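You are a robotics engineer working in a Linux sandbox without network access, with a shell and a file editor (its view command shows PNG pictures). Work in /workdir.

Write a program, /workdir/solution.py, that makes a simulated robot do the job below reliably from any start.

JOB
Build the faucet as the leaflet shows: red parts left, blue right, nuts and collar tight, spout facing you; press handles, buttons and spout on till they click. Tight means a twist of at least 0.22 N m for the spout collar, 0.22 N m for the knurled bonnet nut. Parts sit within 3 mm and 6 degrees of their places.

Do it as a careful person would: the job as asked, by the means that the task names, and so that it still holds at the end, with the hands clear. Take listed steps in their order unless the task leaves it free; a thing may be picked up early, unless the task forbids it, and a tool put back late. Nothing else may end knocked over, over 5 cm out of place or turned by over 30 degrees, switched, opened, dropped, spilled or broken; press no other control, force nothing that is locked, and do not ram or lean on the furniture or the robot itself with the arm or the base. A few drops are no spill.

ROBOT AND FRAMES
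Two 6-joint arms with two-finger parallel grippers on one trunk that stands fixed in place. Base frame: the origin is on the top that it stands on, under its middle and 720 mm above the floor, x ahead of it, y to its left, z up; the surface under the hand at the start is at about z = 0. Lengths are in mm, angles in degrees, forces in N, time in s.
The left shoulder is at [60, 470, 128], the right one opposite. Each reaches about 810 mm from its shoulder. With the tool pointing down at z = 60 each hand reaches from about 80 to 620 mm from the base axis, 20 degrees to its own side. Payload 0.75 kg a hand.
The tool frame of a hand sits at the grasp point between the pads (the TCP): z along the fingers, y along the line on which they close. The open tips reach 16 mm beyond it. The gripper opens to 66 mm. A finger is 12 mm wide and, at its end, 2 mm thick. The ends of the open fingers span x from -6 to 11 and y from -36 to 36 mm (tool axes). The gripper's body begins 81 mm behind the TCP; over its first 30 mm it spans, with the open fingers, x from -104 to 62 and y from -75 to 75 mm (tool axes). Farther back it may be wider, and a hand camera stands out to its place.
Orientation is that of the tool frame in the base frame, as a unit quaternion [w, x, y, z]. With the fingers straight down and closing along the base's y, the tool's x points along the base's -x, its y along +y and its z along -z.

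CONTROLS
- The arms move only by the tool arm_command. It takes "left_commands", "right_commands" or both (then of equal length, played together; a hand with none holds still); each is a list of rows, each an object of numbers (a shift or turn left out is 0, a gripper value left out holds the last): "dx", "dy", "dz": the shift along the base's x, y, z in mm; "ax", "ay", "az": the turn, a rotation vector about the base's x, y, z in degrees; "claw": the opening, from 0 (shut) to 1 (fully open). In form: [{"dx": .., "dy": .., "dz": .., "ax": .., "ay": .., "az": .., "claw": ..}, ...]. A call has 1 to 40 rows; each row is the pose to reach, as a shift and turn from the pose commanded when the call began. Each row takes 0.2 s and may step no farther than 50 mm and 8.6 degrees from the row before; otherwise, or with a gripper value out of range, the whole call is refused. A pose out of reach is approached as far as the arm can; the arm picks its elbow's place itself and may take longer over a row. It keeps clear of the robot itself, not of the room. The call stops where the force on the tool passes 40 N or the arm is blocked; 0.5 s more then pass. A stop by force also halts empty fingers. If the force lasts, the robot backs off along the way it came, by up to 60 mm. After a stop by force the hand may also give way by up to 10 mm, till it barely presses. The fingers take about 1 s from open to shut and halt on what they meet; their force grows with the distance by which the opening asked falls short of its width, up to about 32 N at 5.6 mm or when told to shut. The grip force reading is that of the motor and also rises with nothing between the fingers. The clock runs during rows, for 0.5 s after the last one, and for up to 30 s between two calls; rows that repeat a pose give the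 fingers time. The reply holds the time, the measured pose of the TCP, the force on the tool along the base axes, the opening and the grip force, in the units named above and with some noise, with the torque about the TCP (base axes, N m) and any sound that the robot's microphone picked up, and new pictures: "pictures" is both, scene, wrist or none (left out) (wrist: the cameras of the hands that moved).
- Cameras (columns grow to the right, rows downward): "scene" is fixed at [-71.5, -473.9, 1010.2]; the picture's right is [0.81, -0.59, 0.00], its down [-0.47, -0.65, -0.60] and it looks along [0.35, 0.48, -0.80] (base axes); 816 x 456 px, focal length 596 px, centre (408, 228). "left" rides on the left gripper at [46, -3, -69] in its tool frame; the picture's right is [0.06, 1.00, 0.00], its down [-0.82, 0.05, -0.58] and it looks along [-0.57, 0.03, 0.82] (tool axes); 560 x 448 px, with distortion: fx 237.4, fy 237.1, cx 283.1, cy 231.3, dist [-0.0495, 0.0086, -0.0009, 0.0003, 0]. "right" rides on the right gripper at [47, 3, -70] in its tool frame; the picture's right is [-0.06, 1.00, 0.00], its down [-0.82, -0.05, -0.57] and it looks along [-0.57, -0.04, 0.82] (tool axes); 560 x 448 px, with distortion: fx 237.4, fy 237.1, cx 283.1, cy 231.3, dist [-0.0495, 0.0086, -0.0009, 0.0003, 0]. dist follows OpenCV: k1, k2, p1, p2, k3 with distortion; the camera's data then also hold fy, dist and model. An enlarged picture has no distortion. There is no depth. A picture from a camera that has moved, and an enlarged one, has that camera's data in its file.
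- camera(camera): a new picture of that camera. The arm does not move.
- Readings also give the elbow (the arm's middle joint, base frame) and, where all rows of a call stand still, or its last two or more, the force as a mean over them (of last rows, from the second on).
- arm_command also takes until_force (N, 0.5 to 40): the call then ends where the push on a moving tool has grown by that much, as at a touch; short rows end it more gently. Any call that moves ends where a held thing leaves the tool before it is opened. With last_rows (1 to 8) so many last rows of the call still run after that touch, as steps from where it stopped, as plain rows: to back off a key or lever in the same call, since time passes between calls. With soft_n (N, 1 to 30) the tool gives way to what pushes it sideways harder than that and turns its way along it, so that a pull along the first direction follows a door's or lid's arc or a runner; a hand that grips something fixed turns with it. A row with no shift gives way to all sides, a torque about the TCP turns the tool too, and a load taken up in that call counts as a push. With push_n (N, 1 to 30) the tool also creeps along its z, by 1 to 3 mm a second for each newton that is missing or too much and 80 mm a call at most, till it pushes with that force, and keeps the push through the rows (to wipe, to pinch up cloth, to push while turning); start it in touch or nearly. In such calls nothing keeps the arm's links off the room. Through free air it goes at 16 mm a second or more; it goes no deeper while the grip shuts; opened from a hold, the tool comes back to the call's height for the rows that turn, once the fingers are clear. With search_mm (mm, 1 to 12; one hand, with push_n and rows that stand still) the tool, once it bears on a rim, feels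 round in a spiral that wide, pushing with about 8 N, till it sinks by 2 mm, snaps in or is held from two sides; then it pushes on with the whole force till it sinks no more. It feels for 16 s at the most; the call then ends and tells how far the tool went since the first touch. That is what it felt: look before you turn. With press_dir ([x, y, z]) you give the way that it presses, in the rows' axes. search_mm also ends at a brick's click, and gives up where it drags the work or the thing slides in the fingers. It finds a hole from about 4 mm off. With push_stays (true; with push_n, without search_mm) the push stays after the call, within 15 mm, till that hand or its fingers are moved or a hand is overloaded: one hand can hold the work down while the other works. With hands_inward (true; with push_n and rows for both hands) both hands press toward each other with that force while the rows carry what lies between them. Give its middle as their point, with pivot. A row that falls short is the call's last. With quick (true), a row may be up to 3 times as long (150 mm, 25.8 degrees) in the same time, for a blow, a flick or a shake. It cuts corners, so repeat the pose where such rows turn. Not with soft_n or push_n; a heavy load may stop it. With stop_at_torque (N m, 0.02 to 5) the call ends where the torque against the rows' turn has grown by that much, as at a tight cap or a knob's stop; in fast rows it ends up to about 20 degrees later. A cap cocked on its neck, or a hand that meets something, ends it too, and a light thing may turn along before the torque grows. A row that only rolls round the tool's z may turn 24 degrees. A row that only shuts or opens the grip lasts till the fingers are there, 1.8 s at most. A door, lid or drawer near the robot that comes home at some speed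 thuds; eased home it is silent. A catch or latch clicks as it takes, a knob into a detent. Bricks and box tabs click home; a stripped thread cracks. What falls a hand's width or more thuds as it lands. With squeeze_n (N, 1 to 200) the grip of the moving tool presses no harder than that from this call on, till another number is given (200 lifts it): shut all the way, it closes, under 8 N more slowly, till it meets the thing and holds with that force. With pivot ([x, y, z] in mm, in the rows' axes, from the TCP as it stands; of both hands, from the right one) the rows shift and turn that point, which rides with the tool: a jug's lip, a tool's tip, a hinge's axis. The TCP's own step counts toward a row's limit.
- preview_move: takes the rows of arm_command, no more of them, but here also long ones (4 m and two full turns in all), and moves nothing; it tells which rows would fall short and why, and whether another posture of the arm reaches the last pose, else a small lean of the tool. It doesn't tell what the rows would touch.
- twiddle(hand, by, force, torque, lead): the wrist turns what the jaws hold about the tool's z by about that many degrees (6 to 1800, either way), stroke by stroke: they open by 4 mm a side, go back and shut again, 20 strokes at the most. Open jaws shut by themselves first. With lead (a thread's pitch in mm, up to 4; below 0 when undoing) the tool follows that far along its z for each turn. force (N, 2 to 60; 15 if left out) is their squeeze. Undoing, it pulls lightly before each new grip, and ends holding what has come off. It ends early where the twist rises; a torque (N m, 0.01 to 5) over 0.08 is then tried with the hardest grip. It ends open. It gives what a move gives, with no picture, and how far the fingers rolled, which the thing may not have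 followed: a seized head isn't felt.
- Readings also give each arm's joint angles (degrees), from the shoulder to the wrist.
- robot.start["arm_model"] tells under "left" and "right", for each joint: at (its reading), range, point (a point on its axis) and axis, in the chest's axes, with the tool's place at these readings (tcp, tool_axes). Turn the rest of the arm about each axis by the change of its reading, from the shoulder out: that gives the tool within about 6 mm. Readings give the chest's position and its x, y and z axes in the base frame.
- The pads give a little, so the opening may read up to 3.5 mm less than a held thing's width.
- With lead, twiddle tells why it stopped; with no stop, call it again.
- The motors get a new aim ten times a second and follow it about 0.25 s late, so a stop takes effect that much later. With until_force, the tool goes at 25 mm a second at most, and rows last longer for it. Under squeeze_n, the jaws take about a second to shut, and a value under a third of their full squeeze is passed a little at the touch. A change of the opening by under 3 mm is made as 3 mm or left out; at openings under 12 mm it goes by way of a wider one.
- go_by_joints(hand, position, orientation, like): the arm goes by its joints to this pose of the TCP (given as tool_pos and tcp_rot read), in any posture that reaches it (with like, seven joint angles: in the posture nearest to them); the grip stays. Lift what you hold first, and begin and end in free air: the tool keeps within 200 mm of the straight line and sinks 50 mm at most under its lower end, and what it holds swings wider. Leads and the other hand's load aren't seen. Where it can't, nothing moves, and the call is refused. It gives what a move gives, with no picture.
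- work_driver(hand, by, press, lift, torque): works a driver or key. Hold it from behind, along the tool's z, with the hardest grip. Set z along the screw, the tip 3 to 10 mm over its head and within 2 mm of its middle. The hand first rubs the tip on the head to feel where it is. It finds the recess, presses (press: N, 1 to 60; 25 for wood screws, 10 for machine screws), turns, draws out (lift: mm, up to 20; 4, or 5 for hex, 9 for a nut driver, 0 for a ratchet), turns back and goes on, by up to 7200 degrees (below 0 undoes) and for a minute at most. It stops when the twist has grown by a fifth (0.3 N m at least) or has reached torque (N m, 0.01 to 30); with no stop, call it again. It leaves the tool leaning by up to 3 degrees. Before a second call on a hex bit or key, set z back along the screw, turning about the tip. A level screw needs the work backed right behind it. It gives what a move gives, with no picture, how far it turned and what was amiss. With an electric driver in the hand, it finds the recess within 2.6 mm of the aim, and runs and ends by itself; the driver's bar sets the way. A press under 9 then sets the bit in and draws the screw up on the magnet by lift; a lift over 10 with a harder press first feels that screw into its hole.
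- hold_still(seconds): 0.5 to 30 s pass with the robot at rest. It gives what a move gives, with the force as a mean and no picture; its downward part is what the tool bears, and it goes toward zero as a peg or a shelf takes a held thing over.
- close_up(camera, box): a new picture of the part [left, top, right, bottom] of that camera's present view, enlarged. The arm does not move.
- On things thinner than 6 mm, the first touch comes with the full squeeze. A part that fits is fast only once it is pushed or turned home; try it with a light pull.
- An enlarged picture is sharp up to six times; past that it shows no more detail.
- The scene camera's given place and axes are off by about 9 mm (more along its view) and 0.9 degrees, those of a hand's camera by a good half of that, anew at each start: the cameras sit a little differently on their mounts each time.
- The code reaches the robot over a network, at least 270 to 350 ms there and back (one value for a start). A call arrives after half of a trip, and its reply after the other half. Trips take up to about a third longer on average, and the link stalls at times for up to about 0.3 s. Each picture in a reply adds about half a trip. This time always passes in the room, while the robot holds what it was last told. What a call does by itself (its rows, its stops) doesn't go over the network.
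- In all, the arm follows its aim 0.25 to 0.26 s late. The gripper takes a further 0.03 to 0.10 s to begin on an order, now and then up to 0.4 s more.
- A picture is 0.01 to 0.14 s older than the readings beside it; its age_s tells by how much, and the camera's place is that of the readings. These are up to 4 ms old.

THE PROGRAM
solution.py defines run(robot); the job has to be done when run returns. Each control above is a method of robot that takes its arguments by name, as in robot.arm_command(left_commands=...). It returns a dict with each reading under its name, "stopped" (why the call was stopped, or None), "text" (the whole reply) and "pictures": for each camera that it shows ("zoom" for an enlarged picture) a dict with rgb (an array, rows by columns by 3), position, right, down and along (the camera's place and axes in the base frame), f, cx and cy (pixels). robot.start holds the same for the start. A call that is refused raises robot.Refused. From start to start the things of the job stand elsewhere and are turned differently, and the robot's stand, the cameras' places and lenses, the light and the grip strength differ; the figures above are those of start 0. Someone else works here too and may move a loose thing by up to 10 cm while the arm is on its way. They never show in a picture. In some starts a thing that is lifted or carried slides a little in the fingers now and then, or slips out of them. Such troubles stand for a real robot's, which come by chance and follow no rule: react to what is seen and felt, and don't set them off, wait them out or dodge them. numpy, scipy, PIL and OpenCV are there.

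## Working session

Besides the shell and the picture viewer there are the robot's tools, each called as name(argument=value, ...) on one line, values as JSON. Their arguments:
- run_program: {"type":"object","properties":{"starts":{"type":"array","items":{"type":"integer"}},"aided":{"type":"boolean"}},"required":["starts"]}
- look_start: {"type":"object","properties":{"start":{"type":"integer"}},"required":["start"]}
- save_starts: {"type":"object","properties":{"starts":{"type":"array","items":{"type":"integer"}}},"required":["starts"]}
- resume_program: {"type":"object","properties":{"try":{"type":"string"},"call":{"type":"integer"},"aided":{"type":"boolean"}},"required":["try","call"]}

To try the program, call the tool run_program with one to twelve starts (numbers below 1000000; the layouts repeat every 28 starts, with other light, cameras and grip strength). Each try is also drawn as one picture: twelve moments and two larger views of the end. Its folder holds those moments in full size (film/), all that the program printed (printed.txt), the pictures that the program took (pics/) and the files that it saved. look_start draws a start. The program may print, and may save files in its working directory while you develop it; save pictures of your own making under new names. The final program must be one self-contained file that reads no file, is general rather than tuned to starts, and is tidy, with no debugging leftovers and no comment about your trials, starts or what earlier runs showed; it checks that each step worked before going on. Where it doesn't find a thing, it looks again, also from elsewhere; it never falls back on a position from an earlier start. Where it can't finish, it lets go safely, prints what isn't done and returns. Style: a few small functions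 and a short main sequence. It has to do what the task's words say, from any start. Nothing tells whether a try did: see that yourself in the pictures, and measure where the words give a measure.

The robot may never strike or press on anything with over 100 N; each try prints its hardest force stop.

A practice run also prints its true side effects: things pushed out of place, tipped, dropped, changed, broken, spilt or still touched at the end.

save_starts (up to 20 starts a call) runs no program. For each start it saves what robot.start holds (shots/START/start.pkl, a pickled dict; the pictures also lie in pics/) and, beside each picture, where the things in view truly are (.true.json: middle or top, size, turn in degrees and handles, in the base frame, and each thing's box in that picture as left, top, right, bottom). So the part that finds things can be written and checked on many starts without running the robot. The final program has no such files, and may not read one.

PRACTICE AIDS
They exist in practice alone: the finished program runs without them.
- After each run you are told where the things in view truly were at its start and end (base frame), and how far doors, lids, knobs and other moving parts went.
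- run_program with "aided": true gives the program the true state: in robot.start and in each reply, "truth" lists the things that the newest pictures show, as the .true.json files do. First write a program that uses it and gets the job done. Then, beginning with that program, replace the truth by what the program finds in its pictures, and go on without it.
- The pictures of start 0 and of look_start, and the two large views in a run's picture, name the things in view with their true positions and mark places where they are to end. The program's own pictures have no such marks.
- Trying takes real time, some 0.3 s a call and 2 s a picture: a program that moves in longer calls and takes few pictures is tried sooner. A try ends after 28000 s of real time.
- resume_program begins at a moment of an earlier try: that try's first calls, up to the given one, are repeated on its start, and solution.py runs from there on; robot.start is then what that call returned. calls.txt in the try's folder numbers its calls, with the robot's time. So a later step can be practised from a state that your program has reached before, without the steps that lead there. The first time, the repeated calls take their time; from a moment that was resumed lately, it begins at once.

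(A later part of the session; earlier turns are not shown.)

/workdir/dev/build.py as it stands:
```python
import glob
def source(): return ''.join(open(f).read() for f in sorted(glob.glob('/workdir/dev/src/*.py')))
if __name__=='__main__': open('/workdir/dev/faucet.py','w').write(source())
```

run_program(starts=[176,177,178,179,180,181,182,183,184,185,186,187])

```text
start 176: the program ran to its end; ended at 1932 s after 857 calls; force stops 0; side effects: none; picture: runs/054_start176/film.png
truly, at the start (base frame, mm): faucet deck plate middle [338.0, 230.0, 6.0], turned 180.0 degrees; red valve cartridge middle [449.0, -288.0, 33.0], turned -99.0 degrees; handle dome middle [453.0, 115.0, 16.0], turned -6.0 degrees; blue valve cartridge middle [287.0, -404.0, 33.0], turned 2.0 degrees; handle dome middle [61.0, 130.0, 16.0], turned 154.0 degrees; spout collar middle [519.0, 308.0, 14.0], turned -167.0 degrees; knurled bonnet nut middle [146.0, 303.0, 10.0], turned 77.0 degrees; cross handle middle [479.0, -511.0, 17.0], turned 166.0 degrees; red index button middle [177.0, -407.0, 9.0], turned -147.0 degrees; knurled bonnet nut middle [451.0, 376.0, 10.0], turned -127.0 degrees; cross handle middle [405.0, -32.0, 17.0], turned -46.0 degrees; gooseneck spout middle [360.0, -364.0, 120.0], turned 2.0 degrees; faucet parts block middle [274.0, -311.0, 20.0], turned -88.0 degrees; leaflet middle [615.0, -1.0, 133.0], turned -89.0 degrees
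truly, at the end (base frame, mm): faucet deck plate middle [285.0, -41.0, 56.0], turned -90.0 degrees; handle dome middle [285.0, -141.0, 78.0], turned 82.0 degrees; handle dome middle [285.0, 60.0, 78.0], turned 137.0 degrees; spout collar middle [285.0, -40.0, 76.0], turned 118.0 degrees; cross handle middle [285.0, -140.0, 113.0], turned -180.0 degrees; cross handle middle [285.0, 60.0, 113.0], turned 0.0 degrees; blue index button middle [285.0, -140.0, 132.0], turned -109.0 degrees; gooseneck spout middle [232.0, -42.0, 173.0], turned -88.0 degrees; faucet parts block middle [272.0, -312.0, 20.0], turned -89.0 degrees
Trying again: the dome is not where it was seen.

start 177: the program ran to its end; ended at 1863 s after 805 calls; force stops 0; side effects: none; picture: runs/054_start177/film.png
truly, at the start (base frame, mm): faucet deck plate middle [276.0, 284.0, 6.0], turned 6.0 degrees; red valve cartridge middle [357.0, -131.0, 33.0], turned 91.0 degrees; handle dome middle [271.0, 554.0, 16.0], turned -85.0 degrees; blue valve cartridge middle [293.0, -372.0, 33.0], turned -87.0 degrees; handle dome middle [446.0, 388.0, 16.0], turned -164.0 degrees; spout collar middle [387.0, 483.0, 14.0], turned -79.0 degrees; knurled bonnet nut middle [210.0, 444.0, 10.0], turned -145.0 degrees; cross handle middle [32.0, -191.0, 17.0], turned 178.0 degrees; red index button middle [202.0, -135.0, 9.0], turned -4.0 degrees; knurled bonnet nut middle [472.0, 541.0, 10.0], turned 27.0 degrees; cross handle middle [493.0, -201.0, 17.0], turned 153.0 degrees; blue index button middle [426.0, -390.0, 9.0], turned 55.0 degrees; gooseneck spout middle [404.0, -274.0, 120.0], turned 5.0 degrees; faucet parts block middle [315.0, -225.0, 20.0], turned -85.0 degrees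; leaflet middle [623.0, 102.0, 133.0], turned -90.0 degrees
truly, at the end (base frame, mm): faucet deck plate middle [285.0, 59.0, 56.0], turned -90.0 degrees; handle dome middle [285.0, 160.0, 78.0], turned 156.0 degrees; handle dome middle [285.0, -40.0, 78.0], turned 127.0 degrees; spout collar middle [285.0, 60.0, 76.0], turned -179.0 degrees; knurled bonnet nut middle [285.0, -40.0, 73.0], turned -120.0 degrees; cross handle middle [285.0, 160.0, 113.0], turned 90.0 degrees; red index button middle [285.0, 160.0, 132.0], turned 21.0 degrees; knurled bonnet nut middle [285.0, 160.0, 73.0], turned -121.0 degrees; cross handle middle [285.0, -40.0, 113.0], turned 180.0 degrees; blue index button middle [285.0, -40.0, 132.0], turned 124.0 degrees; gooseneck spout middle [232.0, 60.0, 173.0], turned -89.0 degrees; faucet parts block middle [316.0, -226.0, 20.0], turned -85.0 degrees

start 178: the program ran to its end; ended at 1838 s after 815 calls; force stops 0; side effects: none; picture: runs/054_start178/film.png
truly, at the start (base frame, mm): faucet deck plate middle [230.0, 282.0, 6.0], turned -178.0 degrees; red valve cartridge middle [399.0, -124.0, 33.0], turned -8.0 degrees; handle dome middle [405.0, 77.0, 16.0], turned -119.0 degrees; handle dome middle [389.0, -39.0, 16.0], turned -29.0 degrees; spout collar middle [429.0, 271.0, 14.0], turned 40.0 degrees; knurled bonnet nut middle [191.0, 430.0, 10.0], turned 77.0 degrees; cross handle middle [258.0, -420.0, 17.0], turned 22.0 degrees; red index button middle [289.0, -225.0, 9.0], turned 84.0 degrees; knurled bonnet nut middle [375.0, 358.0, 10.0], turned 99.0 degrees; cross handle middle [336.0, -519.0, 17.0], turned 48.0 degrees; blue index button middle [149.0, -343.0, 9.0], turned -100.0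 degrees; gooseneck spout middle [407.0, -363.0, 120.0], turned 1.0 degrees; leaflet middle [587.0, -106.0, 133.0], turned -84.0 degrees; faucet parts block middle [321.0, -308.0, 20.0], turned -89.0 degrees
truly, at the end (base frame, mm): faucet deck plate middle [286.0, -41.0, 56.0], turned -90.0 degrees; handle dome middle [285.0, 60.0, 78.0], turned -90.0 degrees; blue valve cartridge middle [285.0, -140.0, 85.0], turned 124.0 degrees; handle dome middle [285.0, -140.0, 78.0], turned 62.0 degrees; spout collar middle [285.0, -40.0, 76.0], turned -17.0 degrees; cross handle middle [285.0, 60.0, 113.0], turned 0.0 degrees; red index button middle [285.0, 60.0, 132.0], turned 52.0 degrees; knurled bonnet nut middle [285.0, -140.0, 73.0], turned 93.0 degrees; cross handle middle [285.0, -140.0, 113.0], turned 90.0 degrees; blue index button middle [285.0, -140.0, 132.0], turned -146.0 degrees; gooseneck spout middle [232.0, -40.0, 173.0], turned -90.0 degrees; faucet parts block middle [322.0, -309.0, 20.0], turned -88.0 degrees
Trying again: the dome is not where it was seen.

start 179: the program ran to its end; ended at 1940 s after 887 calls; force stops 0; side effects: none; picture: runs/054_start179/film.png
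truly, at the start (base frame, mm): faucet deck plate middle [329.0, 41.0, 6.0], turned -11.0 degrees; red valve cartridge middle [425.0, -326.0, 33.0], turned -111.0 degrees; handle dome middle [105.0, 280.0, 16.0], turned -134.0 degrees; blue valve cartridge middle [386.0, -335.0, 33.0], turned -99.0 degrees; handle dome middle [109.0, -22.0, 16.0], turned 47.0 degrees; spout collar middle [386.0, 229.0, 14.0], turned -59.0 degrees; knurled bonnet nut middle [53.0, 130.0, 10.0], turned -171.0 degrees; cross handle middle [170.0, -636.0, 17.0], turned 58.0 degrees; red index button middle [339.0, -189.0, 9.0], turned -7.0 degrees; knurled bonnet nut middle [218.0, 158.0, 10.0], turned 97.0 degrees; cross handle middle [76.0, -284.0, 17.0], turned -83.0 degrees; blue index button middle [318.0, -232.0, 9.0], turned -7.0 degrees; gooseneck spout middle [387.0, -503.0, 120.0], turned 10.0 degrees; faucet parts block middle [294.0, -462.0, 20.0], turned -80.0 degrees; leaflet middle [566.0, -251.0, 133.0], turned -90.0 degrees
truly, at the end (base frame, mm): faucet deck plate middle [235.0, -189.0, 56.0], turned -90.0 degrees; red valve cartridge middle [235.0, -90.0, 85.0], turned -107.0 degrees; handle dome middle [235.0, -89.0, 78.0], turned -118.0 degrees; handle dome middle [235.0, -290.0, 78.0], turned 122.0 degrees; spout collar middle [235.0, -190.0, 76.0], turned -131.0 degrees; knurled bonnet nut middle [235.0, -290.0, 73.0], turned 55.0 degrees; cross handle middle [235.0, -290.0, 113.0], turned 180.0 degrees; red index button middle [235.0, -90.0, 132.0], turned 23.0 degrees; knurled bonnet nut middle [235.0, -90.0, 73.0], turned 51.0 degrees; cross handle middle [235.0, -90.0, 113.0], turned -90.0 degrees; blue index button middle [235.0, -290.0, 132.0],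 turned 37.0 degrees; gooseneck spout middle [182.0, -189.0, 173.0], turned -91.0 degrees; faucet parts block middle [295.0, -460.0, 20.0], turned -80.0 degrees; leaflet middle [566.0, -251.0, 133.0], turned -90.0 degrees

start 180: the program ran to its end; ended at 2289 s after 1001 calls; force stops 0; side effects: none; picture: runs/054_start180/film.png
truly, at the start (base frame, mm): faucet deck plate middle [226.0, 105.0, 6.0], turned 5.0 degrees; red valve cartridge middle [220.0, -464.0, 10.0], turned 105.0 degrees; handle dome middle [494.0, 288.0, 16.0], turned 163.0 degrees; blue valve cartridge middle [298.0, -597.0, 33.0], turned -172.0 degrees; handle dome middle [118.0, 229.0, 16.0], turned 167.0 degrees; spout collar middle [405.0, 194.0, 14.0], turned -146.0 degrees; knurled bonnet nut middle [300.0, 278.0, 10.0], turned 35.0 degrees; cross handle middle [113.0, -309.0, 17.0], turned -115.0 degrees; red index button middle [389.0, -503.0, 9.0], turned -134.0 degrees; knurled bonnet nut middle [242.0, 372.0, 10.0], turned -85.0 degrees; cross handle middle [451.0, -633.0, 17.0], turned -16.0 degrees; blue index button middle [360.0, -530.0, 9.0], turned -152.0 degrees; gooseneck spout middle [462.0, -449.0, 120.0], turned 11.0 degrees; faucet parts block middle [368.0, -411.0, 20.0], turned -79.0 degrees; leaflet middle [558.0, -47.0, 133.0], turned -92.0 degrees
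truly, at the end (base frame, mm): faucet deck plate middle [285.0, -139.0, 56.0], turned -90.0 degrees; red valve cartridge middle [285.0, -40.0, 85.0], turned -51.0 degrees; handle dome middle [285.0, -40.0, 78.0], turned 103.0 degrees; blue valve cartridge middle [285.0, -240.0, 85.0], turned -104.0 degrees; handle dome middle [285.0, -239.0, 78.0], turned -117.0 degrees; spout collar middle [285.0, -140.0, 76.0], turned -91.0 degrees; knurled bonnet nut middle [285.0, -240.0, 73.0], turned 65.0 degrees; cross handle middle [285.0, -40.0, 113.0], turned 180.0 degrees; red index button middle [285.0, -40.0, 132.0], turned -72.0 degrees; cross handle middle [285.0, -240.0, 113.0], turned 88.0 degrees; blue index button middle [285.0, -240.0, 132.0], turned -78.0 degrees; gooseneck spout middle [232.0, -140.0, 173.0], turned -90.0 degrees; faucet parts block middle [367.0, -410.0, 20.0], turned -79.0 degrees
Trying again: the dome is not where it was seen.
Trying again: the red button is not what it seemed.

start 181: the program ran to its end; ended at 1854 s after 814 calls; force stops 0; side effects: none; picture: runs/054_start181/film.png
truly, at the start (base frame, mm): faucet deck plate middle [301.0, 42.0, 6.0], turned -1.0 degrees; red valve cartridge middle [188.0, -331.0, 33.0], turned -93.0 degrees; handle dome middle [275.0, 121.0, 16.0], turned -178.0 degrees; blue valve cartridge middle [232.0, -438.0, 33.0], turned -12.0 degrees; handle dome middle [125.0, -138.0, 16.0], turned 85.0 degrees; spout collar middle [480.0, 169.0, 14.0], turned -150.0 degrees; knurled bonnet nut middle [208.0, 272.0, 10.0], turned 72.0 degrees; cross handle middle [99.0, -621.0, 17.0], turned -180.0 degrees; red index button middle [242.0, -707.0, 9.0], turned -152.0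 degrees; knurled bonnet nut middle [391.0, 201.0, 10.0], turned -79.0 degrees; cross handle middle [325.0, -663.0, 17.0], turned -36.0 degrees; blue index button middle [210.0, -578.0, 9.0], turned -149.0 degrees; gooseneck spout middle [405.0, -566.0, 120.0], turned 0.0 degrees; faucet parts block middle [320.0, -510.0, 20.0], turned -90.0 degrees; leaflet middle [558.0, -297.0, 133.0], turned -91.0 degrees
truly, at the end (base frame, mm): faucet deck plate middle [284.0, -240.0, 56.0], turned -90.0 degrees; red valve cartridge middle [285.0, -140.0, 85.0], turned -73.0 degrees; handle dome middle [286.0, -139.0, 78.0], turned -178.0 degrees; handle dome middle [284.0, -340.0, 78.0], turned 101.0 degrees; spout collar middle [285.0, -240.0, 76.0], turned 164.0 degrees; knurled bonnet nut middle [285.0, -140.0, 73.0], turned 24.0 degrees; cross handle middle [285.0, -140.0, 113.0], turned -89.0 degrees; red index button middle [285.0, -140.0, 132.0], turned -58.0 degrees; cross handle middle [285.0, -340.0, 113.0], turned -180.0 degrees; blue index button middle [285.0, -340.0, 132.0], turned -14.0 degrees; gooseneck spout middle [232.0, -239.0, 173.0], turned -91.0 degrees; faucet parts block middle [320.0, -510.0, 20.0], turned -90.0 degrees; leaflet middle [558.0, -297.0, 133.0], turned -91.0 degrees

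start 182: the program ran to its end; ended at 1945 s after 845 calls; force stops 0; side effects: none; picture: runs/054_start182/film.png
truly, at the start (base frame, mm): faucet deck plate middle [436.0, 73.0, 6.0], turned -89.0 degrees; red valve cartridge middle [189.0, -147.0, 33.0], turned -155.0 degrees; handle dome middle [466.0, 437.0, 16.0], turned 172.0 degrees; blue valve cartridge middle [155.0, -200.0, 33.0], turned 2.0 degrees; handle dome middle [34.0, 298.0, 16.0], turned 25.0 degrees; spout collar middle [257.0, 240.0, 14.0], turned 32.0 degrees; knurled bonnet nut middle [206.0, 378.0, 10.0], turned -102.0 degrees; cross handle middle [383.0, -549.0, 17.0], turned 4.0 degrees; red index button middle [417.0, 25.0, 21.0], turned -132.0 degrees; knurled bonnet nut middle [395.0, 313.0, 10.0], turned 61.0 degrees; cross handle middle [441.0, -152.0, 17.0], turned 50.0 degrees; blue index button middle [261.0, -235.0, 9.0], turned -143.0 degrees; gooseneck spout middle [459.0, -380.0, 120.0], turned 10.0 degrees; faucet parts block middle [366.0, -339.0, 20.0], turned -80.0 degrees; leaflet middle [625.0, -116.0, 133.0], turned -91.0 degrees
truly, at the end (base frame, mm): faucet deck plate middle [285.0, -40.0, 56.0], turned -90.0 degrees; handle dome middle [286.0, 60.0, 78.0], turned 76.0 degrees; handle dome middle [285.0, -139.0, 78.0], turned 86.0 degrees; spout collar middle [285.0, -40.0, 76.0], turned -13.0 degrees; cross handle middle [285.0, -140.0, 113.0], turned 90.0 degrees; red index button middle [285.0, 60.0, 132.0], turned 51.0 degrees; cross handle middle [285.0, 60.0, 113.0], turned 90.0 degrees; blue index button middle [285.0, -140.0, 132.0], turned -9.0 degrees; gooseneck spout middle [232.0, -42.0, 173.0], turned -88.0 degrees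; faucet parts block middle [367.0, -341.0, 20.0], turned -80.0 degrees
Trying again: the nut is not where it was seen.
Trying again: the dome is not where it was seen.
Trying again: the red button is not where it was seen.

start 183: the program ran to its end; ended at 2000 s after 896 calls; force stops 0; side effects: none; picture: runs/054_start183/film.png
truly, at the start (base frame, mm): faucet deck plate middle [415.0, 38.0, 6.0], turned 99.0 degrees; red valve cartridge middle [143.0, -348.0, 33.0], turned -149.0 degrees; handle dome middle [99.0, 156.0, 16.0], turned 137.0 degrees; blue valve cartridge middle [169.0, -102.0, 33.0], turned 127.0 degrees; handle dome middle [497.0, 397.0, 16.0], turned 119.0 degrees; spout collar middle [454.0, 253.0, 14.0], turned 34.0 degrees; knurled bonnet nut middle [298.0, 423.0, 10.0], turned 137.0 degrees; cross handle middle [366.0, -495.0, 17.0], turned 13.0 degrees; red index button middle [149.0, -150.0, 9.0], turned 112.0 degrees; knurled bonnet nut middle [287.0, 266.0, 10.0], turned 38.0 degrees; cross handle middle [495.0, -304.0, 17.0], turned 65.0 degrees; blue index button middle [403.0, -187.0, 9.0], turned -42.0 degrees; gooseneck spout middle [392.0, -372.0, 120.0], turned -4.0 degrees; faucet parts block middle [311.0, -311.0, 20.0], turned -94.0 degrees; leaflet middle [609.0, 10.0, 133.0], turned -90.0 degrees
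truly, at the end (base frame, mm): faucet deck plate middle [285.0, -39.0, 56.0], turned -90.0 degrees; handle dome middle [284.0, -140.0, 78.0], turned -137.0 degrees; handle dome middle [285.0, 60.0, 78.0], turned 29.0 degrees; spout collar middle [285.0, -40.0, 76.0], turned -25.0 degrees; knurled bonnet nut middle [285.0, 60.0, 73.0], turned 14.0 degrees; cross handle middle [285.0, -140.0, 113.0], turned -1.0 degrees; red index button middle [285.0, 60.0, 132.0], turned 143.0 degrees; knurled bonnet nut middle [285.0, -140.0, 73.0], turned 62.0 degrees; cross handle middle [285.0, 60.0, 113.0], turned 90.0 degrees; blue index button middle [285.0, -140.0, 132.0], turned -12.0 degrees; gooseneck spout middle [232.0, -41.0, 173.0], turned -89.0 degrees; faucet parts block middle [310.0, -310.0, 20.0], turned -93.0 degrees
Trying again: the red cartridge does not sit right.
Trying again: the nut is not where it was seen.
Trying again: the handle is not between the fingers.
Trying again: the handle is not between the fingers.

start 184: the program ran to its end; ended at 1808 s after 794 calls; force stops 0; side effects: none; picture: runs/054_start184/film.png
truly, at the start (base frame, mm): faucet deck plate middle [147.0, 170.0, 6.0], turned 69.0 degrees; red valve cartridge middle [181.0, -495.0, 33.0], turned 148.0 degrees; handle dome middle [349.0, 130.0, 16.0], turned 68.0 degrees; blue valve cartridge middle [487.0, -223.0, 33.0], turned -80.0 degrees; handle dome middle [149.0, -71.0, 16.0], turned -24.0 degrees; spout collar middle [472.0, 9.0, 14.0], turned 118.0 degrees; knurled bonnet nut middle [247.0, 364.0, 10.0], turned 68.0 degrees; cross handle middle [411.0, -125.0, 17.0], turned 156.0 degrees; red index button middle [170.0, -146.0, 9.0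], turned 29.0 degrees; knurled bonnet nut middle [350.0, 203.0, 10.0], turned 163.0 degrees; cross handle middle [263.0, -482.0, 17.0], turned -18.0 degrees; blue index button middle [476.0, -361.0, 9.0], turned -93.0 degrees; gooseneck spout middle [354.0, -418.0, 120.0], turned 0.0 degrees; faucet parts block middle [269.0, -363.0, 20.0], turned -90.0 degrees; leaflet middle [622.0, -72.0, 133.0], turned -90.0 degrees
truly, at the end (base frame, mm): faucet deck plate middle [286.0, -91.0, 56.0], turned -90.0 degrees; handle dome middle [285.0, 11.0, 78.0], turned 69.0 degrees; blue valve cartridge middle [285.0, -189.0, 85.0], turned -103.0 degrees; handle dome middle [286.0, -189.0, 78.0], turned 21.0 degrees; spout collar middle [285.0, -90.0, 76.0], turned 23.0 degrees; knurled bonnet nut middle [285.0, 10.0, 73.0], turned -93.0 degrees; cross handle middle [285.0, 10.0, 113.0], turned 179.0 degrees; red index button middle [285.0, 10.0, 132.0], turned 45.0 degrees; knurled bonnet nut middle [285.0, -190.0, 73.0], turned -167.0 degrees; cross handle middle [285.0, -190.0, 113.0], turned -180.0 degrees; blue index button middle [285.0, -190.0, 132.0], turned -48.0 degrees; gooseneck spout middle [232.0, -90.0, 173.0], turned -90.0 degrees; faucet parts block middle [270.0, -365.0, 20.0], turned -88.0 degrees

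start 185: the program ran to its end; ended at 2227 s after 947 calls; force stops 0; side effects: none; picture: runs/054_start185/film.png
truly, at the start (base frame, mm): faucet deck plate middle [347.0, 60.0, 6.0], turned -1.0 degrees; red valve cartridge middle [144.0, -568.0, 33.0], turned -107.0 degrees; handle dome middle [309.0, 227.0, 16.0], turned 102.0 degrees; blue valve cartridge middle [424.0, -239.0, 33.0], turned -163.0 degrees; handle dome middle [406.0, -152.0, 16.0], turned 129.0 degrees; spout collar middle [431.0, 154.0, 14.0], turned -12.0 degrees; knurled bonnet nut middle [183.0, 201.0, 10.0], turned -170.0 degrees; cross handle middle [211.0, -607.0, 17.0], turned 84.0 degrees; red index button middle [379.0, -625.0, 9.0], turned -40.0 degrees; knurled bonnet nut middle [521.0, 192.0, 10.0], turned -106.0 degrees; cross handle middle [485.0, -425.0, 17.0], turned -134.0 degrees; blue index button middle [342.0, -583.0, 9.0], turned 74.0 degrees; gooseneck spout middle [404.0, -500.0, 120.0], turned 0.0 degrees; faucet parts block middle [319.0, -445.0, 20.0], turned -90.0 degrees; leaflet middle [611.0, -120.0, 133.0], turned -90.0 degrees
truly, at the end (base frame, mm): faucet deck plate middle [284.0, -190.0, 56.0], turned -90.0 degrees; handle dome middle [285.0, -90.0, 78.0], turned 147.0 degrees; handle dome middle [285.0, -290.0, 78.0], turned -156.0 degrees; spout collar middle [285.0, -190.0, 76.0], turned -59.0 degrees; cross handle middle [285.0, -290.0, 113.0], turned -180.0 degrees; red index button middle [285.0, -90.0, 132.0], turned 155.0 degrees; cross handle middle [285.0, -90.0, 113.0], turned 180.0 degrees; blue index button middle [285.0, -290.0, 132.0], turned -136.0 degrees; gooseneck spout middle [232.0, -189.0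, 173.0], turned -91.0 degrees; faucet parts block middle [318.0, -444.0, 20.0], turned -89.0 degrees
Trying again: the collar is not between the fingers.
Trying again: the nut is not between the fingers.
Trying again: the right arm was stopped: stopped in row 6 (right hand): the held thing left the tool; the commanded pose is now the measured one.
Trying again: the handle is not between the fingers.

start 186: the program ran to its end; ended at 1782 s after 808 calls; force stops 0; side effects: none; picture: runs/054_start186/film.png
truly, at the start (base frame, mm): faucet deck plate middle [278.0, 60.0, 6.0], turned -134.0 degrees; red valve cartridge middle [331.0, -434.0, 33.0], turned -46.0 degrees; handle dome middle [452.0, -97.0, 16.0], turned 48.0 degrees; blue valve cartridge middle [192.0, -379.0, 33.0], turned 49.0 degrees; handle dome middle [463.0, 188.0, 16.0], turned 114.0 degrees; spout collar middle [473.0, 78.0, 14.0], turned -36.0 degrees; knurled bonnet nut middle [217.0, 275.0, 10.0], turned -168.0 degrees; cross handle middle [172.0, -729.0, 17.0], turned -145.0 degrees; red index button middle [387.0, -304.0, 9.0], turned -36.0 degrees; knurled bonnet nut middle [292.0, 224.0, 10.0], turned 170.0 degrees; cross handle middle [453.0, -393.0, 17.0], turned -118.0 degrees; blue index button middle [147.0, -568.0, 9.0], turned -152.0 degrees; gooseneck spout middle [368.0, -622.0, 120.0], turned -16.0 degrees; faucet parts block middle [302.0, -545.0, 20.0], turned -106.0 degrees; leaflet middle [613.0, -250.0, 133.0], turned -88.0 degrees
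truly, at the end (base frame, mm): faucet deck plate middle [285.0, -239.0, 56.0], turned -90.0 degrees; handle dome middle [285.0, -340.0, 78.0], turned 75.0 degrees; blue valve cartridge middle [285.0, -340.0, 85.0], turned 69.0 degrees; handle dome middle [285.0, -139.0, 78.0], turned 84.0 degrees; spout collar middle [285.0, -240.0, 76.0], turned -65.0 degrees; knurled bonnet nut middle [285.0, -140.0, 73.0], turned 128.0 degrees; cross handle middle [285.0, -340.0, 113.0], turned 0.0 degrees; red index button middle [285.0, -140.0, 132.0], turned 11.0 degrees; knurled bonnet nut middle [285.0, -340.0, 73.0], turned 118.0 degrees; cross handle middle [285.0, -140.0, 113.0], turned -90.0 degrees; blue index button middle [285.0, -340.0, 132.0], turned -60.0 degrees; gooseneck spout middle [232.0, -240.0, 173.0], turned -91.0 degrees; faucet parts block middle [302.0, -545.0, 20.0], turned -106.0 degrees; leaflet middle [613.0, -250.0, 133.0], turned -88.0 degrees

start 187: the program ran to its end; ended at 1942 s after 842 calls; force stops 0; side effects: none; picture: runs/054_start187/film.png
truly, at the start (base frame, mm): faucet deck plate middle [415.0, 82.0, 6.0], turned 95.0 degrees; red valve cartridge middle [257.0, -504.0, 33.0], turned 8.0 degrees; handle dome middle [506.0, 318.0, 16.0], turned 155.0 degrees; blue valve cartridge middle [446.0, -238.0, 33.0], turned -106.0 degrees; handle dome middle [101.0, 150.0, 16.0], turned -180.0 degrees; spout collar middle [385.0, 280.0, 14.0], turned -18.0 degrees; knurled bonnet nut middle [312.0, 324.0, 10.0], turned -164.0 degrees; cross handle middle [94.0, -119.0, 17.0], turned -88.0 degrees; red index button middle [145.0, -306.0, 9.0], turned -70.0 degrees; knurled bonnet nut middle [244.0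, 442.0, 10.0], turned -96.0 degrees; cross handle middle [537.0, -296.0, 17.0], turned -123.0 degrees; gooseneck spout middle [390.0, -385.0, 120.0], turned -2.0 degrees; faucet parts block middle [306.0, -327.0, 20.0], turned -91.0 degrees; leaflet middle [600.0, 5.0, 133.0], turned -96.0 degrees
truly, at the end (base frame, mm): faucet deck plate middle [285.0, -41.0, 56.0], turned -90.0 degrees; red valve cartridge middle [285.0, 60.0, 85.0], turned -120.0 degrees; handle dome middle [285.0, 61.0, 78.0], turned -77.0 degrees; blue valve cartridge middle [285.0, -139.0, 85.0], turned -116.0 degrees; handle dome middle [285.0, -139.0, 78.0], turned -106.0 degrees; spout collar middle [285.0, -40.0, 76.0], turned -76.0 degrees; cross handle middle [285.0, 60.0, 113.0], turned -90.0 degrees; red index button middle [285.0, 60.0, 132.0], turned 7.0 degrees; cross handle middle [285.0, -140.0, 113.0], turned 0.0 degrees; blue index button middle [285.0, -140.0, 132.0], turned -28.0 degrees; gooseneck spout middle [232.0, -41.0, 173.0], turned -89.0 degrees; faucet parts block middle [308.0, -330.0, 20.0], turned -89.0 degrees
Trying again: the dome does not sit right.
```

```bash
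cd /workdir; for s in 176 178 180 182; do echo "== $s"; grep -a -B4 -A9 "dome is not where" runs/054_start$s/dbg.txt | grep -a -E "PLAN|PRINT|IDENT|SCAN" | sed -E 's/ [0-9]+s\]/]/; s/ +/ /g' | cut -c1-200 | head -7; done; echo; echo == 183; grep -a -B22 -A3 "does not sit right" runs/054_start183/dbg.txt | sed -E 's/ M \[[^]]*\]//; s/ [0-9]+s\]/]/; s/ +/ /g' | cut -c1-170; echo == 187;  grep -a -B18 -A3 "does not sit right" runs/054_start187/dbg.txt | sed -E 's/ M \[[^]]*\]//; s/ [0-9]+s\]/]/; s/ +/ /g' | cut -c1-170
```

```text
== 176
[543] PLAN dome [459.52 105.61 0.16] left False cost 9.9 lean 0 [140. 0. 0.] tilts 0>0 11.5s
[545] IDENT v 102 grey [459.52 105.61] -> ('dome', 0, array([462., 104., -5.])) llar0:0.27/12 dome0:0.48/29 ndle0:0.18/7 llar90:0.19/5 dome90:0.21/9 dome180:0.11/3 ndle61:0.14/4 ndle180:0.18/6 42.6s
[546] PRINT Trying again: the dome is not where it was seen.
[549] IDENT v 107 grey [455.74 109.68] -> ('dome', 0, array([453., 111., 5.])) llar0:0.23/8 dome0:0.48/32 ndle0:0.18/8 5.2s
[549] SCAN left [275.03 291.75 287.63] [-39.25 -2.27 83.96 0.72 118.91 1.06] sees 110 wall -765 missing []
[549] PLAN dome [455.4 108.29 0.02] left False cost 9.8 lean 0 [140. 0. 0.] tilts 0>0 21.0s
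[551] IDENT v 108 grey [455.4 108.29] -> ('dome', 0, array([456., 109., 3.])) llar0:0.15/4 dome0:0.51/36 ndle0:0.15/5 llar90:0.24/4 dome90:0.26/9 dome180:0.29/17 ndle61:0.27/14 ndle180:0.14/4 30.5s
== 178
[486] PLAN dome [413.09 78.18 0.04] left True cost 2.5 lean 0 [292.54 61.41 62. ] tilts 0>0 0.3s
[489] IDENT v 90 grey [413.09 78.18] -> None llar0:0.08/1 dome0:0.00/0 ndle0:0.08/1 llar90:0.00/0 dome90:0.14/2 dome180:0.04/0 ndle61:0.17/5 ndle180:0.09/1 18.4s
[489] PRINT Trying again: the dome is not where it was seen.
[493] IDENT v 94 grey [410.34 24.64] -> ('dome', 0, array([407., 19., 2.])) llar0:0.23/9 dome0:0.61/53 ndle0:0.22/11 2.1s
[493] SCAN left [411.46 174.45 287.56] [-39.87 6.85 72.1 -0.98 83.25 68.33] sees 37 wall -755 missing []
[493] PLAN dome [407.29 17.63 0.13] left True cost 10.4 lean 12 [292.54 61.41 62. ] tilts 0>0 4.3s
[495] IDENT v 95 grey [407.29 17.63] -> ('dome', 0, array([408., 17., 2.])) llar0:0.23/8 dome0:0.65/61 ndle0:0.18/7 llar90:0.23/8 dome90:0.25/8 dome180:0.16/5 ndle61:0.22/7 ndle180:0.17/5 13.1s
== 180
[670] PLAN dome [116.23 229.68 1.42] left False cost 9.1 lean 0 [140. 0. 0.] tilts 3>0 19.0s
[672] IDENT v 127 grey [116.23 229.68] -> None llar0:0.29/14 dome0:0.40/19 ndle0:0.19/8 llar90:0.22/7 dome90:0.22/6 dome180:0.29/15 ndle61:0.21/9 ndle180:0.20/7 37.8s
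[672] PRINT Trying again: the dome is not where it was seen.
[675] IDENT v 131 grey [114.77 231.14] -> ('dome', 0, array([114., 230., 2.])) llar0:0.32/17 dome0:0.68/61 ndle0:0.16/5 3.4s
[675] SCAN left [108.06 193.24 289.65] [-80.9 -0.84 81.9 2.1 117.53 -0.4 ] sees 97 wall -855 missing []
[675] PLAN dome [113.77 230.47 0.18] left False cost 8.9 lean 0 [140. 0. 0.] tilts 0>0 18.5s
[677] IDENT v 132 grey [113.77 230.47] -> ('dome', 0, array([114., 229., -2.])) llar0:0.26/11 dome0:0.50/34 ndle0:0.11/3 llar90:0.27/10 dome90:0.23/6 dome180:0.22/10 ndle61:0.15/5 ndle180:0.13/3 31.4s
== 182
[516] PLAN dome [ 32.13 299.74 0.31] left False cost 9.4 lean 0 [140. 0. 0.] tilts 1>0 4.3s
[518] IDENT v 104 grey [ 32.13 299.74] -> None llar0:0.30/15 dome0:0.34/16 ndle0:0.17/7 llar90:0.14/3 dome90:0.25/8 dome180:0.27/14 ndle61:0.20/8 ndle180:0.16/5 40.3s
[518] PRINT Trying again: the dome is not where it was seen.
[521] IDENT v 108 grey [ 33.57 302.03] -> ('dome', 0, array([ 33., 300., 1.])) llar0:0.37/23 dome0:0.62/52 ndle0:0.22/11 6.4s
[521] SCAN left [ 91.83 293.95 287.92] [-79.65 -20.74 101.6 -1.12 118.33 -0.56] sees 84 wall -755 missing []
[521] PLAN dome [ 32.6 299.8 0.15] left False cost 9.9 lean 0 [140. 0. 0.] tilts 0>0 16.4s
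[523] IDENT v 109 grey [ 32.6 299.8] -> ('dome', 0, array([ 33., 300., -1.])) llar0:0.22/8 dome0:0.46/29 ndle0:0.15/5 llar90:0.23/8 dome90:0.28/10 dome180:0.28/16 ndle61:0.21/9 ndle180:0.20/7 33.3s

== 183
[206] settle 3 [ 0.26 0.22 -0.48 -0.07 -0.17 -0.12]
[207] measure v 61 red cartridge [2. 2. 0.5 0.3 0.3 0. ] share 0.68 137 moved [-0.46 -0.14 1.09 0.22 -0.2 0. ]
[208] slide [ -3.14 -4.26 -18.96] miss [-0.09 0.11 -0.1 -0.12 0.28 0.3 ] F [-0.5 0.6 4.7] {}
[209] slide [-0.41 -0.97 -4.8 ] miss [-0.16 -0.14 0.12 0.08 0.03 -0.18] F [-0.2 -0.2 3.6] {}
[210] TOOK red cartridge open 10.8 gf 26.6 F [1.2 2.3 3.5] [ 56. -21. 147. -1. 66. -7.]
[211] slide [ 0. 0. 28.] miss [ 0.92 0.27 1.07 0.29 -0.27 0.18] F [ 0.3 1.5 -5.6] {}
[212] measure v 62 red cartridge [1.5 0.7 2. 0.2 2. 0. ] share 0.71 82 moved [-0.14 -0.72 -1.64 -0.86 0.32 -0. ]
[212] load red cartridge change [ 0.36 -0.24 1.74 0.15 0.9 0.03] vs nominal [-0.02 -0.4 0.75 0.16 0.95 -0.19] open 10.8 gf 27.0 F [ 0.3 1.5 -5.6]
[215] measure v 63 red cartridge [1.5 0.7 2. 0.2 2. 0. ] share 0.63 73 moved [-0.1 -0.39 0. -0.28 0.05 0. ]
[215] load red cartridge change [-0.39 0. -0.08 -0.02 -0.28 -0. ] vs nominal [-0.41 -0.4 0.67 0.14 0.67 -0.19] open 10.8 gf 27.4 F [ -6. -16.8 -4.4]
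[218] settle 3 [ 0.12 -0.25 3.77 0.16 -0.06 0.08]
[218] LOWER from [ 0.18 -0.08 32.79 0.16 -0.06 0.08] [ 66. 38. 49. 1. 82. 167.]
[219] slide [-0.12 0.25 -5.99] miss [ 0.81 -0.37 -3.14 -0.26 -0.25 -0.26] F [0.5 1.1 3.8] {}
[220] slide [-0.81 0.37 -6.01] miss [ 0.41 0.82 4.43 -0.05 -0.03 -0.16] F [ 6.5 17.5 2.8] {}
[221] press 5 {} 2s went [ -0.69 -0.86 -16.6 -0.09 0.04 -0.08] open 10.8 gf 27.3 F [ 8.6 17.5 1.1] {}
[222] slide [ 0.28 0.03 -6.01] miss [-0.36 -0.26 0.74 0.35 -0.15 0.37] F [ 6.8 18.2 2.2] {}
[222] LOWER to [-0.23 0.12 0.21 0.35 -0.15 0.37] 
[223] press 1 {} 2s went [ 0.11 -0. 0.02 0.37 -0.16 -0.02] open 10.8 gf 26.8 F [ 6.3 17.1 3.4] {}
[225] slide [-0.46 -1.63 7.82] miss [-0.04 0.35 -0.22 -0.12 0.23 -0.26] F [ 1.4 2.6 -6.3] {}
[226] slide [-1.29 -5.03 22.7 ] miss [-0.1 -0. 0.63 -0.04 0.17 -0.16] F [ 0.9 2.9 -5.6] {}
[227] slide [-1.06 -4.07 18.92] miss [ 0.87 0.03 1.01 0.25 -0.19 0. ] F [ 1.4 2.2 -4.9] {}
[228] measure v 64 red cartridge [2 2 3 3 3 0] share 0.67 127 moved [-1.08 -0.29 7.58 -1.82 1.81 0.02]
[228] PRINT Trying again: the red cartridge does not sit right.
[228] PLAN red cartridge [283.43 61.58 59.58] left True cost 0.6 lean 0 [284.51 61.86 52. ] tilts 3>0 0.6s
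[231] IDENT v 65 red [283.43 61.58] -> ('red cartridge', 0, array([284., 63., 59.])) idge0:0.50/52 tton0:0.67/26 idge90:0.32/17 tton90:0.34/13 tton180:0.35/13 11.2s
[232] measure v 66 red cartridge [6. 6. 0.5 0.3 0.3 0. ] share 0.55 114 moved [-0.11 1.92 -0.46 0.01 -0.86 -0. ]
== 187
[519] press 8 {'search_mm': 4} 18s went [ -0.91 -0.59 -17.23 -0.02 0.64 -0.93] open 46.5 gf 30.3 F [-9.5 12.4 11.3] {'the left tool went since the first touch': [0.4, 0.0
[520] slide [-0.66 0.65 -4.04] miss [ 0.78 -0.66 3.98 -0.11 -0.3 -0.03] F [-10.1 14.3 16.2] {}
[521] press 5 {} 2s went [ 0.11 -0.09 0.02 0.35 0.19 0.2 ] open 46.5 gf 30.3 F [-8.6 12.3 7. ] {}
[522] measure v 101 dome [1.5 0.7 2. 0.2 2. 0. ] share 0.42 47 moved [-0. -0.19 1.58 0.83 0.32 0. ]
[522] measure v 101 dome [1.5 0.7 2. 0.2 2. 0. ] share 0.58 73 moved [ 0.13 -1.77 5.44 -8.16 -0.28 0.01]
[522] measure v 101 dome [1.5 0.7 2. 0.2 2. 0. ] share 0.50 63 moved [-0.1 -0.52 7.63 -7.8 0.28 -0. ]
[522] measure v 101 dome [1.5 0.7 2. 0.2 2. 0. ] share 0.31 38 moved [ 0.03 -1.49 7.26 -4.62 0.22 0. ]
[522] measure v 101 dome [1.5 0.7 2. 0.2 2. 0. ] share 0.45 43 moved [ 0.06 -1. 0.94 2.81 0.04 0.01]
[522] measure v 101 dome [1.5 0.7 2. 0.2 2. 0. ] share 0.53 67 moved [ 0.02 0.81 2.64 -1.84 -0.02 -0. ]
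[522] measure v 101 dome [1.5 0.7 2. 0.2 2. 0. ] share 0.40 39 moved [-0.01 -2.31 0.68 -3.2 0.19 0.04]
[522] measure v 101 dome [1.5 0.7 2. 0.2 2. 0. ] share 0.56 70 moved [0.01 2.03 2.44 4.15 0.05 0.01]
[522] load dome change [-0.46 0.02 -2.66 0.04 -7.83 0.08] vs nominal [-1.71 0.1 -5.45 -0.2 -8.17 0.01] open 46.5 gf 30.3 F [-8.6 12.3 7. ]
[522] LOWER to [ 0.94 -1.17 5.66 -7.58 -0.13 0.12] 
[523] press 1 {} 4s went [0. 0. 0.11 0.18 0.1 0. ] open 46.5 gf 30.3 F [-8.4 11.5 3.6] {}
[525] slide [-0. -0.13 8. ] miss [ 5.27 -0.99 3.71 -0.56 -0.43 0.38] F [ 0.9 -1.5 -6. ] {}
[526] slide [-5.28 0.53 25.28] miss [ 2.17 1.92 -0.19 -0.21 -0.24 0.32] F [ 2.2 -1.8 -5.6] {}
[527] slide [-2.18 -2.23 20.18] miss [ 0.06 -0.14 2.84 -0.12 -0.2 0.17] F [-0.7 1.4 -4.5] {}
[528] measure v 102 dome [2 2 3 3 3 0] share 0.63 84 moved [-0.31 -0.9 4.91 -7.18 2.06 0.04]
[528] PRINT Trying again: the dome does not sit right.
[528] PLAN dome [286.26 61.45 66.91] left True cost 3.4 lean 0 [286.57 62.34 62. ] tilts 7>0 2.8s
[530] IDENT v 103 grey [286.26 61.45] -> ('dome', 0, array([287., 61., 68.])) llar0:0.22/8 dome0:0.63/57 ndle0:0.19/8 llar90:0.29/12 dome90:0.54/32 dome180:0.21/9 ndle61:
[531] measure v 104 dome [6. 6. 3. 6. 6. 6.] share 0.64 92 moved [ 0.31 -0.32 0.57 0.07 0.94 6.73]
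```

```bash
cd /workdir; ls; ls dev dev/src; python3 dev/build.py; wc dev/faucet.py dev/src/*; ls runs | tail -5
```

```text
dev
out
pics
runs
shots
solution.py
start0
dev:
__pycache__
ba0.py
ba1.py
body_btn.py
body_drop.py
body_drop2.py
body_full.py
body_spout.py
build.py
cal0.py
cal1.py
dims.py
dims2.py
ed.py
ev.py
faucet.py
fing.py
fing2.py
fing3.py
fits.py
h2.py
harness.py
idev.py
idpic.py
idset.py
idshow.py
inhand.py
inhand2.py
kin0.py
kin1.py
kin2.py
layouts.py
lg
lib0.py
lowstat.py
mk
mont.py
off.py
p20.py
pics.py
plans.py
play.py
prof.py
py
run_find.py
run_head.py
run_mech.py
sheet.py
showplan.py
slack.py
slack2.py
slips.py
src
src_v1
src_v10
src_v11
src_v2
src_v3
src_v4
src_v5
src_v6
src_v7
src_v8
src_v9
stiff.py
stub.py
t1.py
t2.py
t3.py
tab.py
tune.py

dev/src:
a_geo.py
b_view.py
c_parts.py
d_arm.py
e_world.py
f_calib.py
g_find.py
h_plan.py
i_handle.py
j_build.py
  1786  10965  84972 dev/faucet.py
   117    450   3431 dev/src/a_geo.py
   220   1419  10999 dev/src/b_view.py
   185   1366   9529 dev/src/c_parts.py
   233   1423  11593 dev/src/d_arm.py
   119    798   6095 dev/src/e_world.py
    71    441   3472 dev/src/f_calib.py
   210   1526  11871 dev/src/g_find.py
   160   1211   8602 dev/src/h_plan.py
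   238   1257  10136 dev/src/i_handle.py
   233   1074   9244 dev/src/j_build.py
  3572  21930 169944 total
054_start183
054_start184
054_start185
054_start186
054_start187
```

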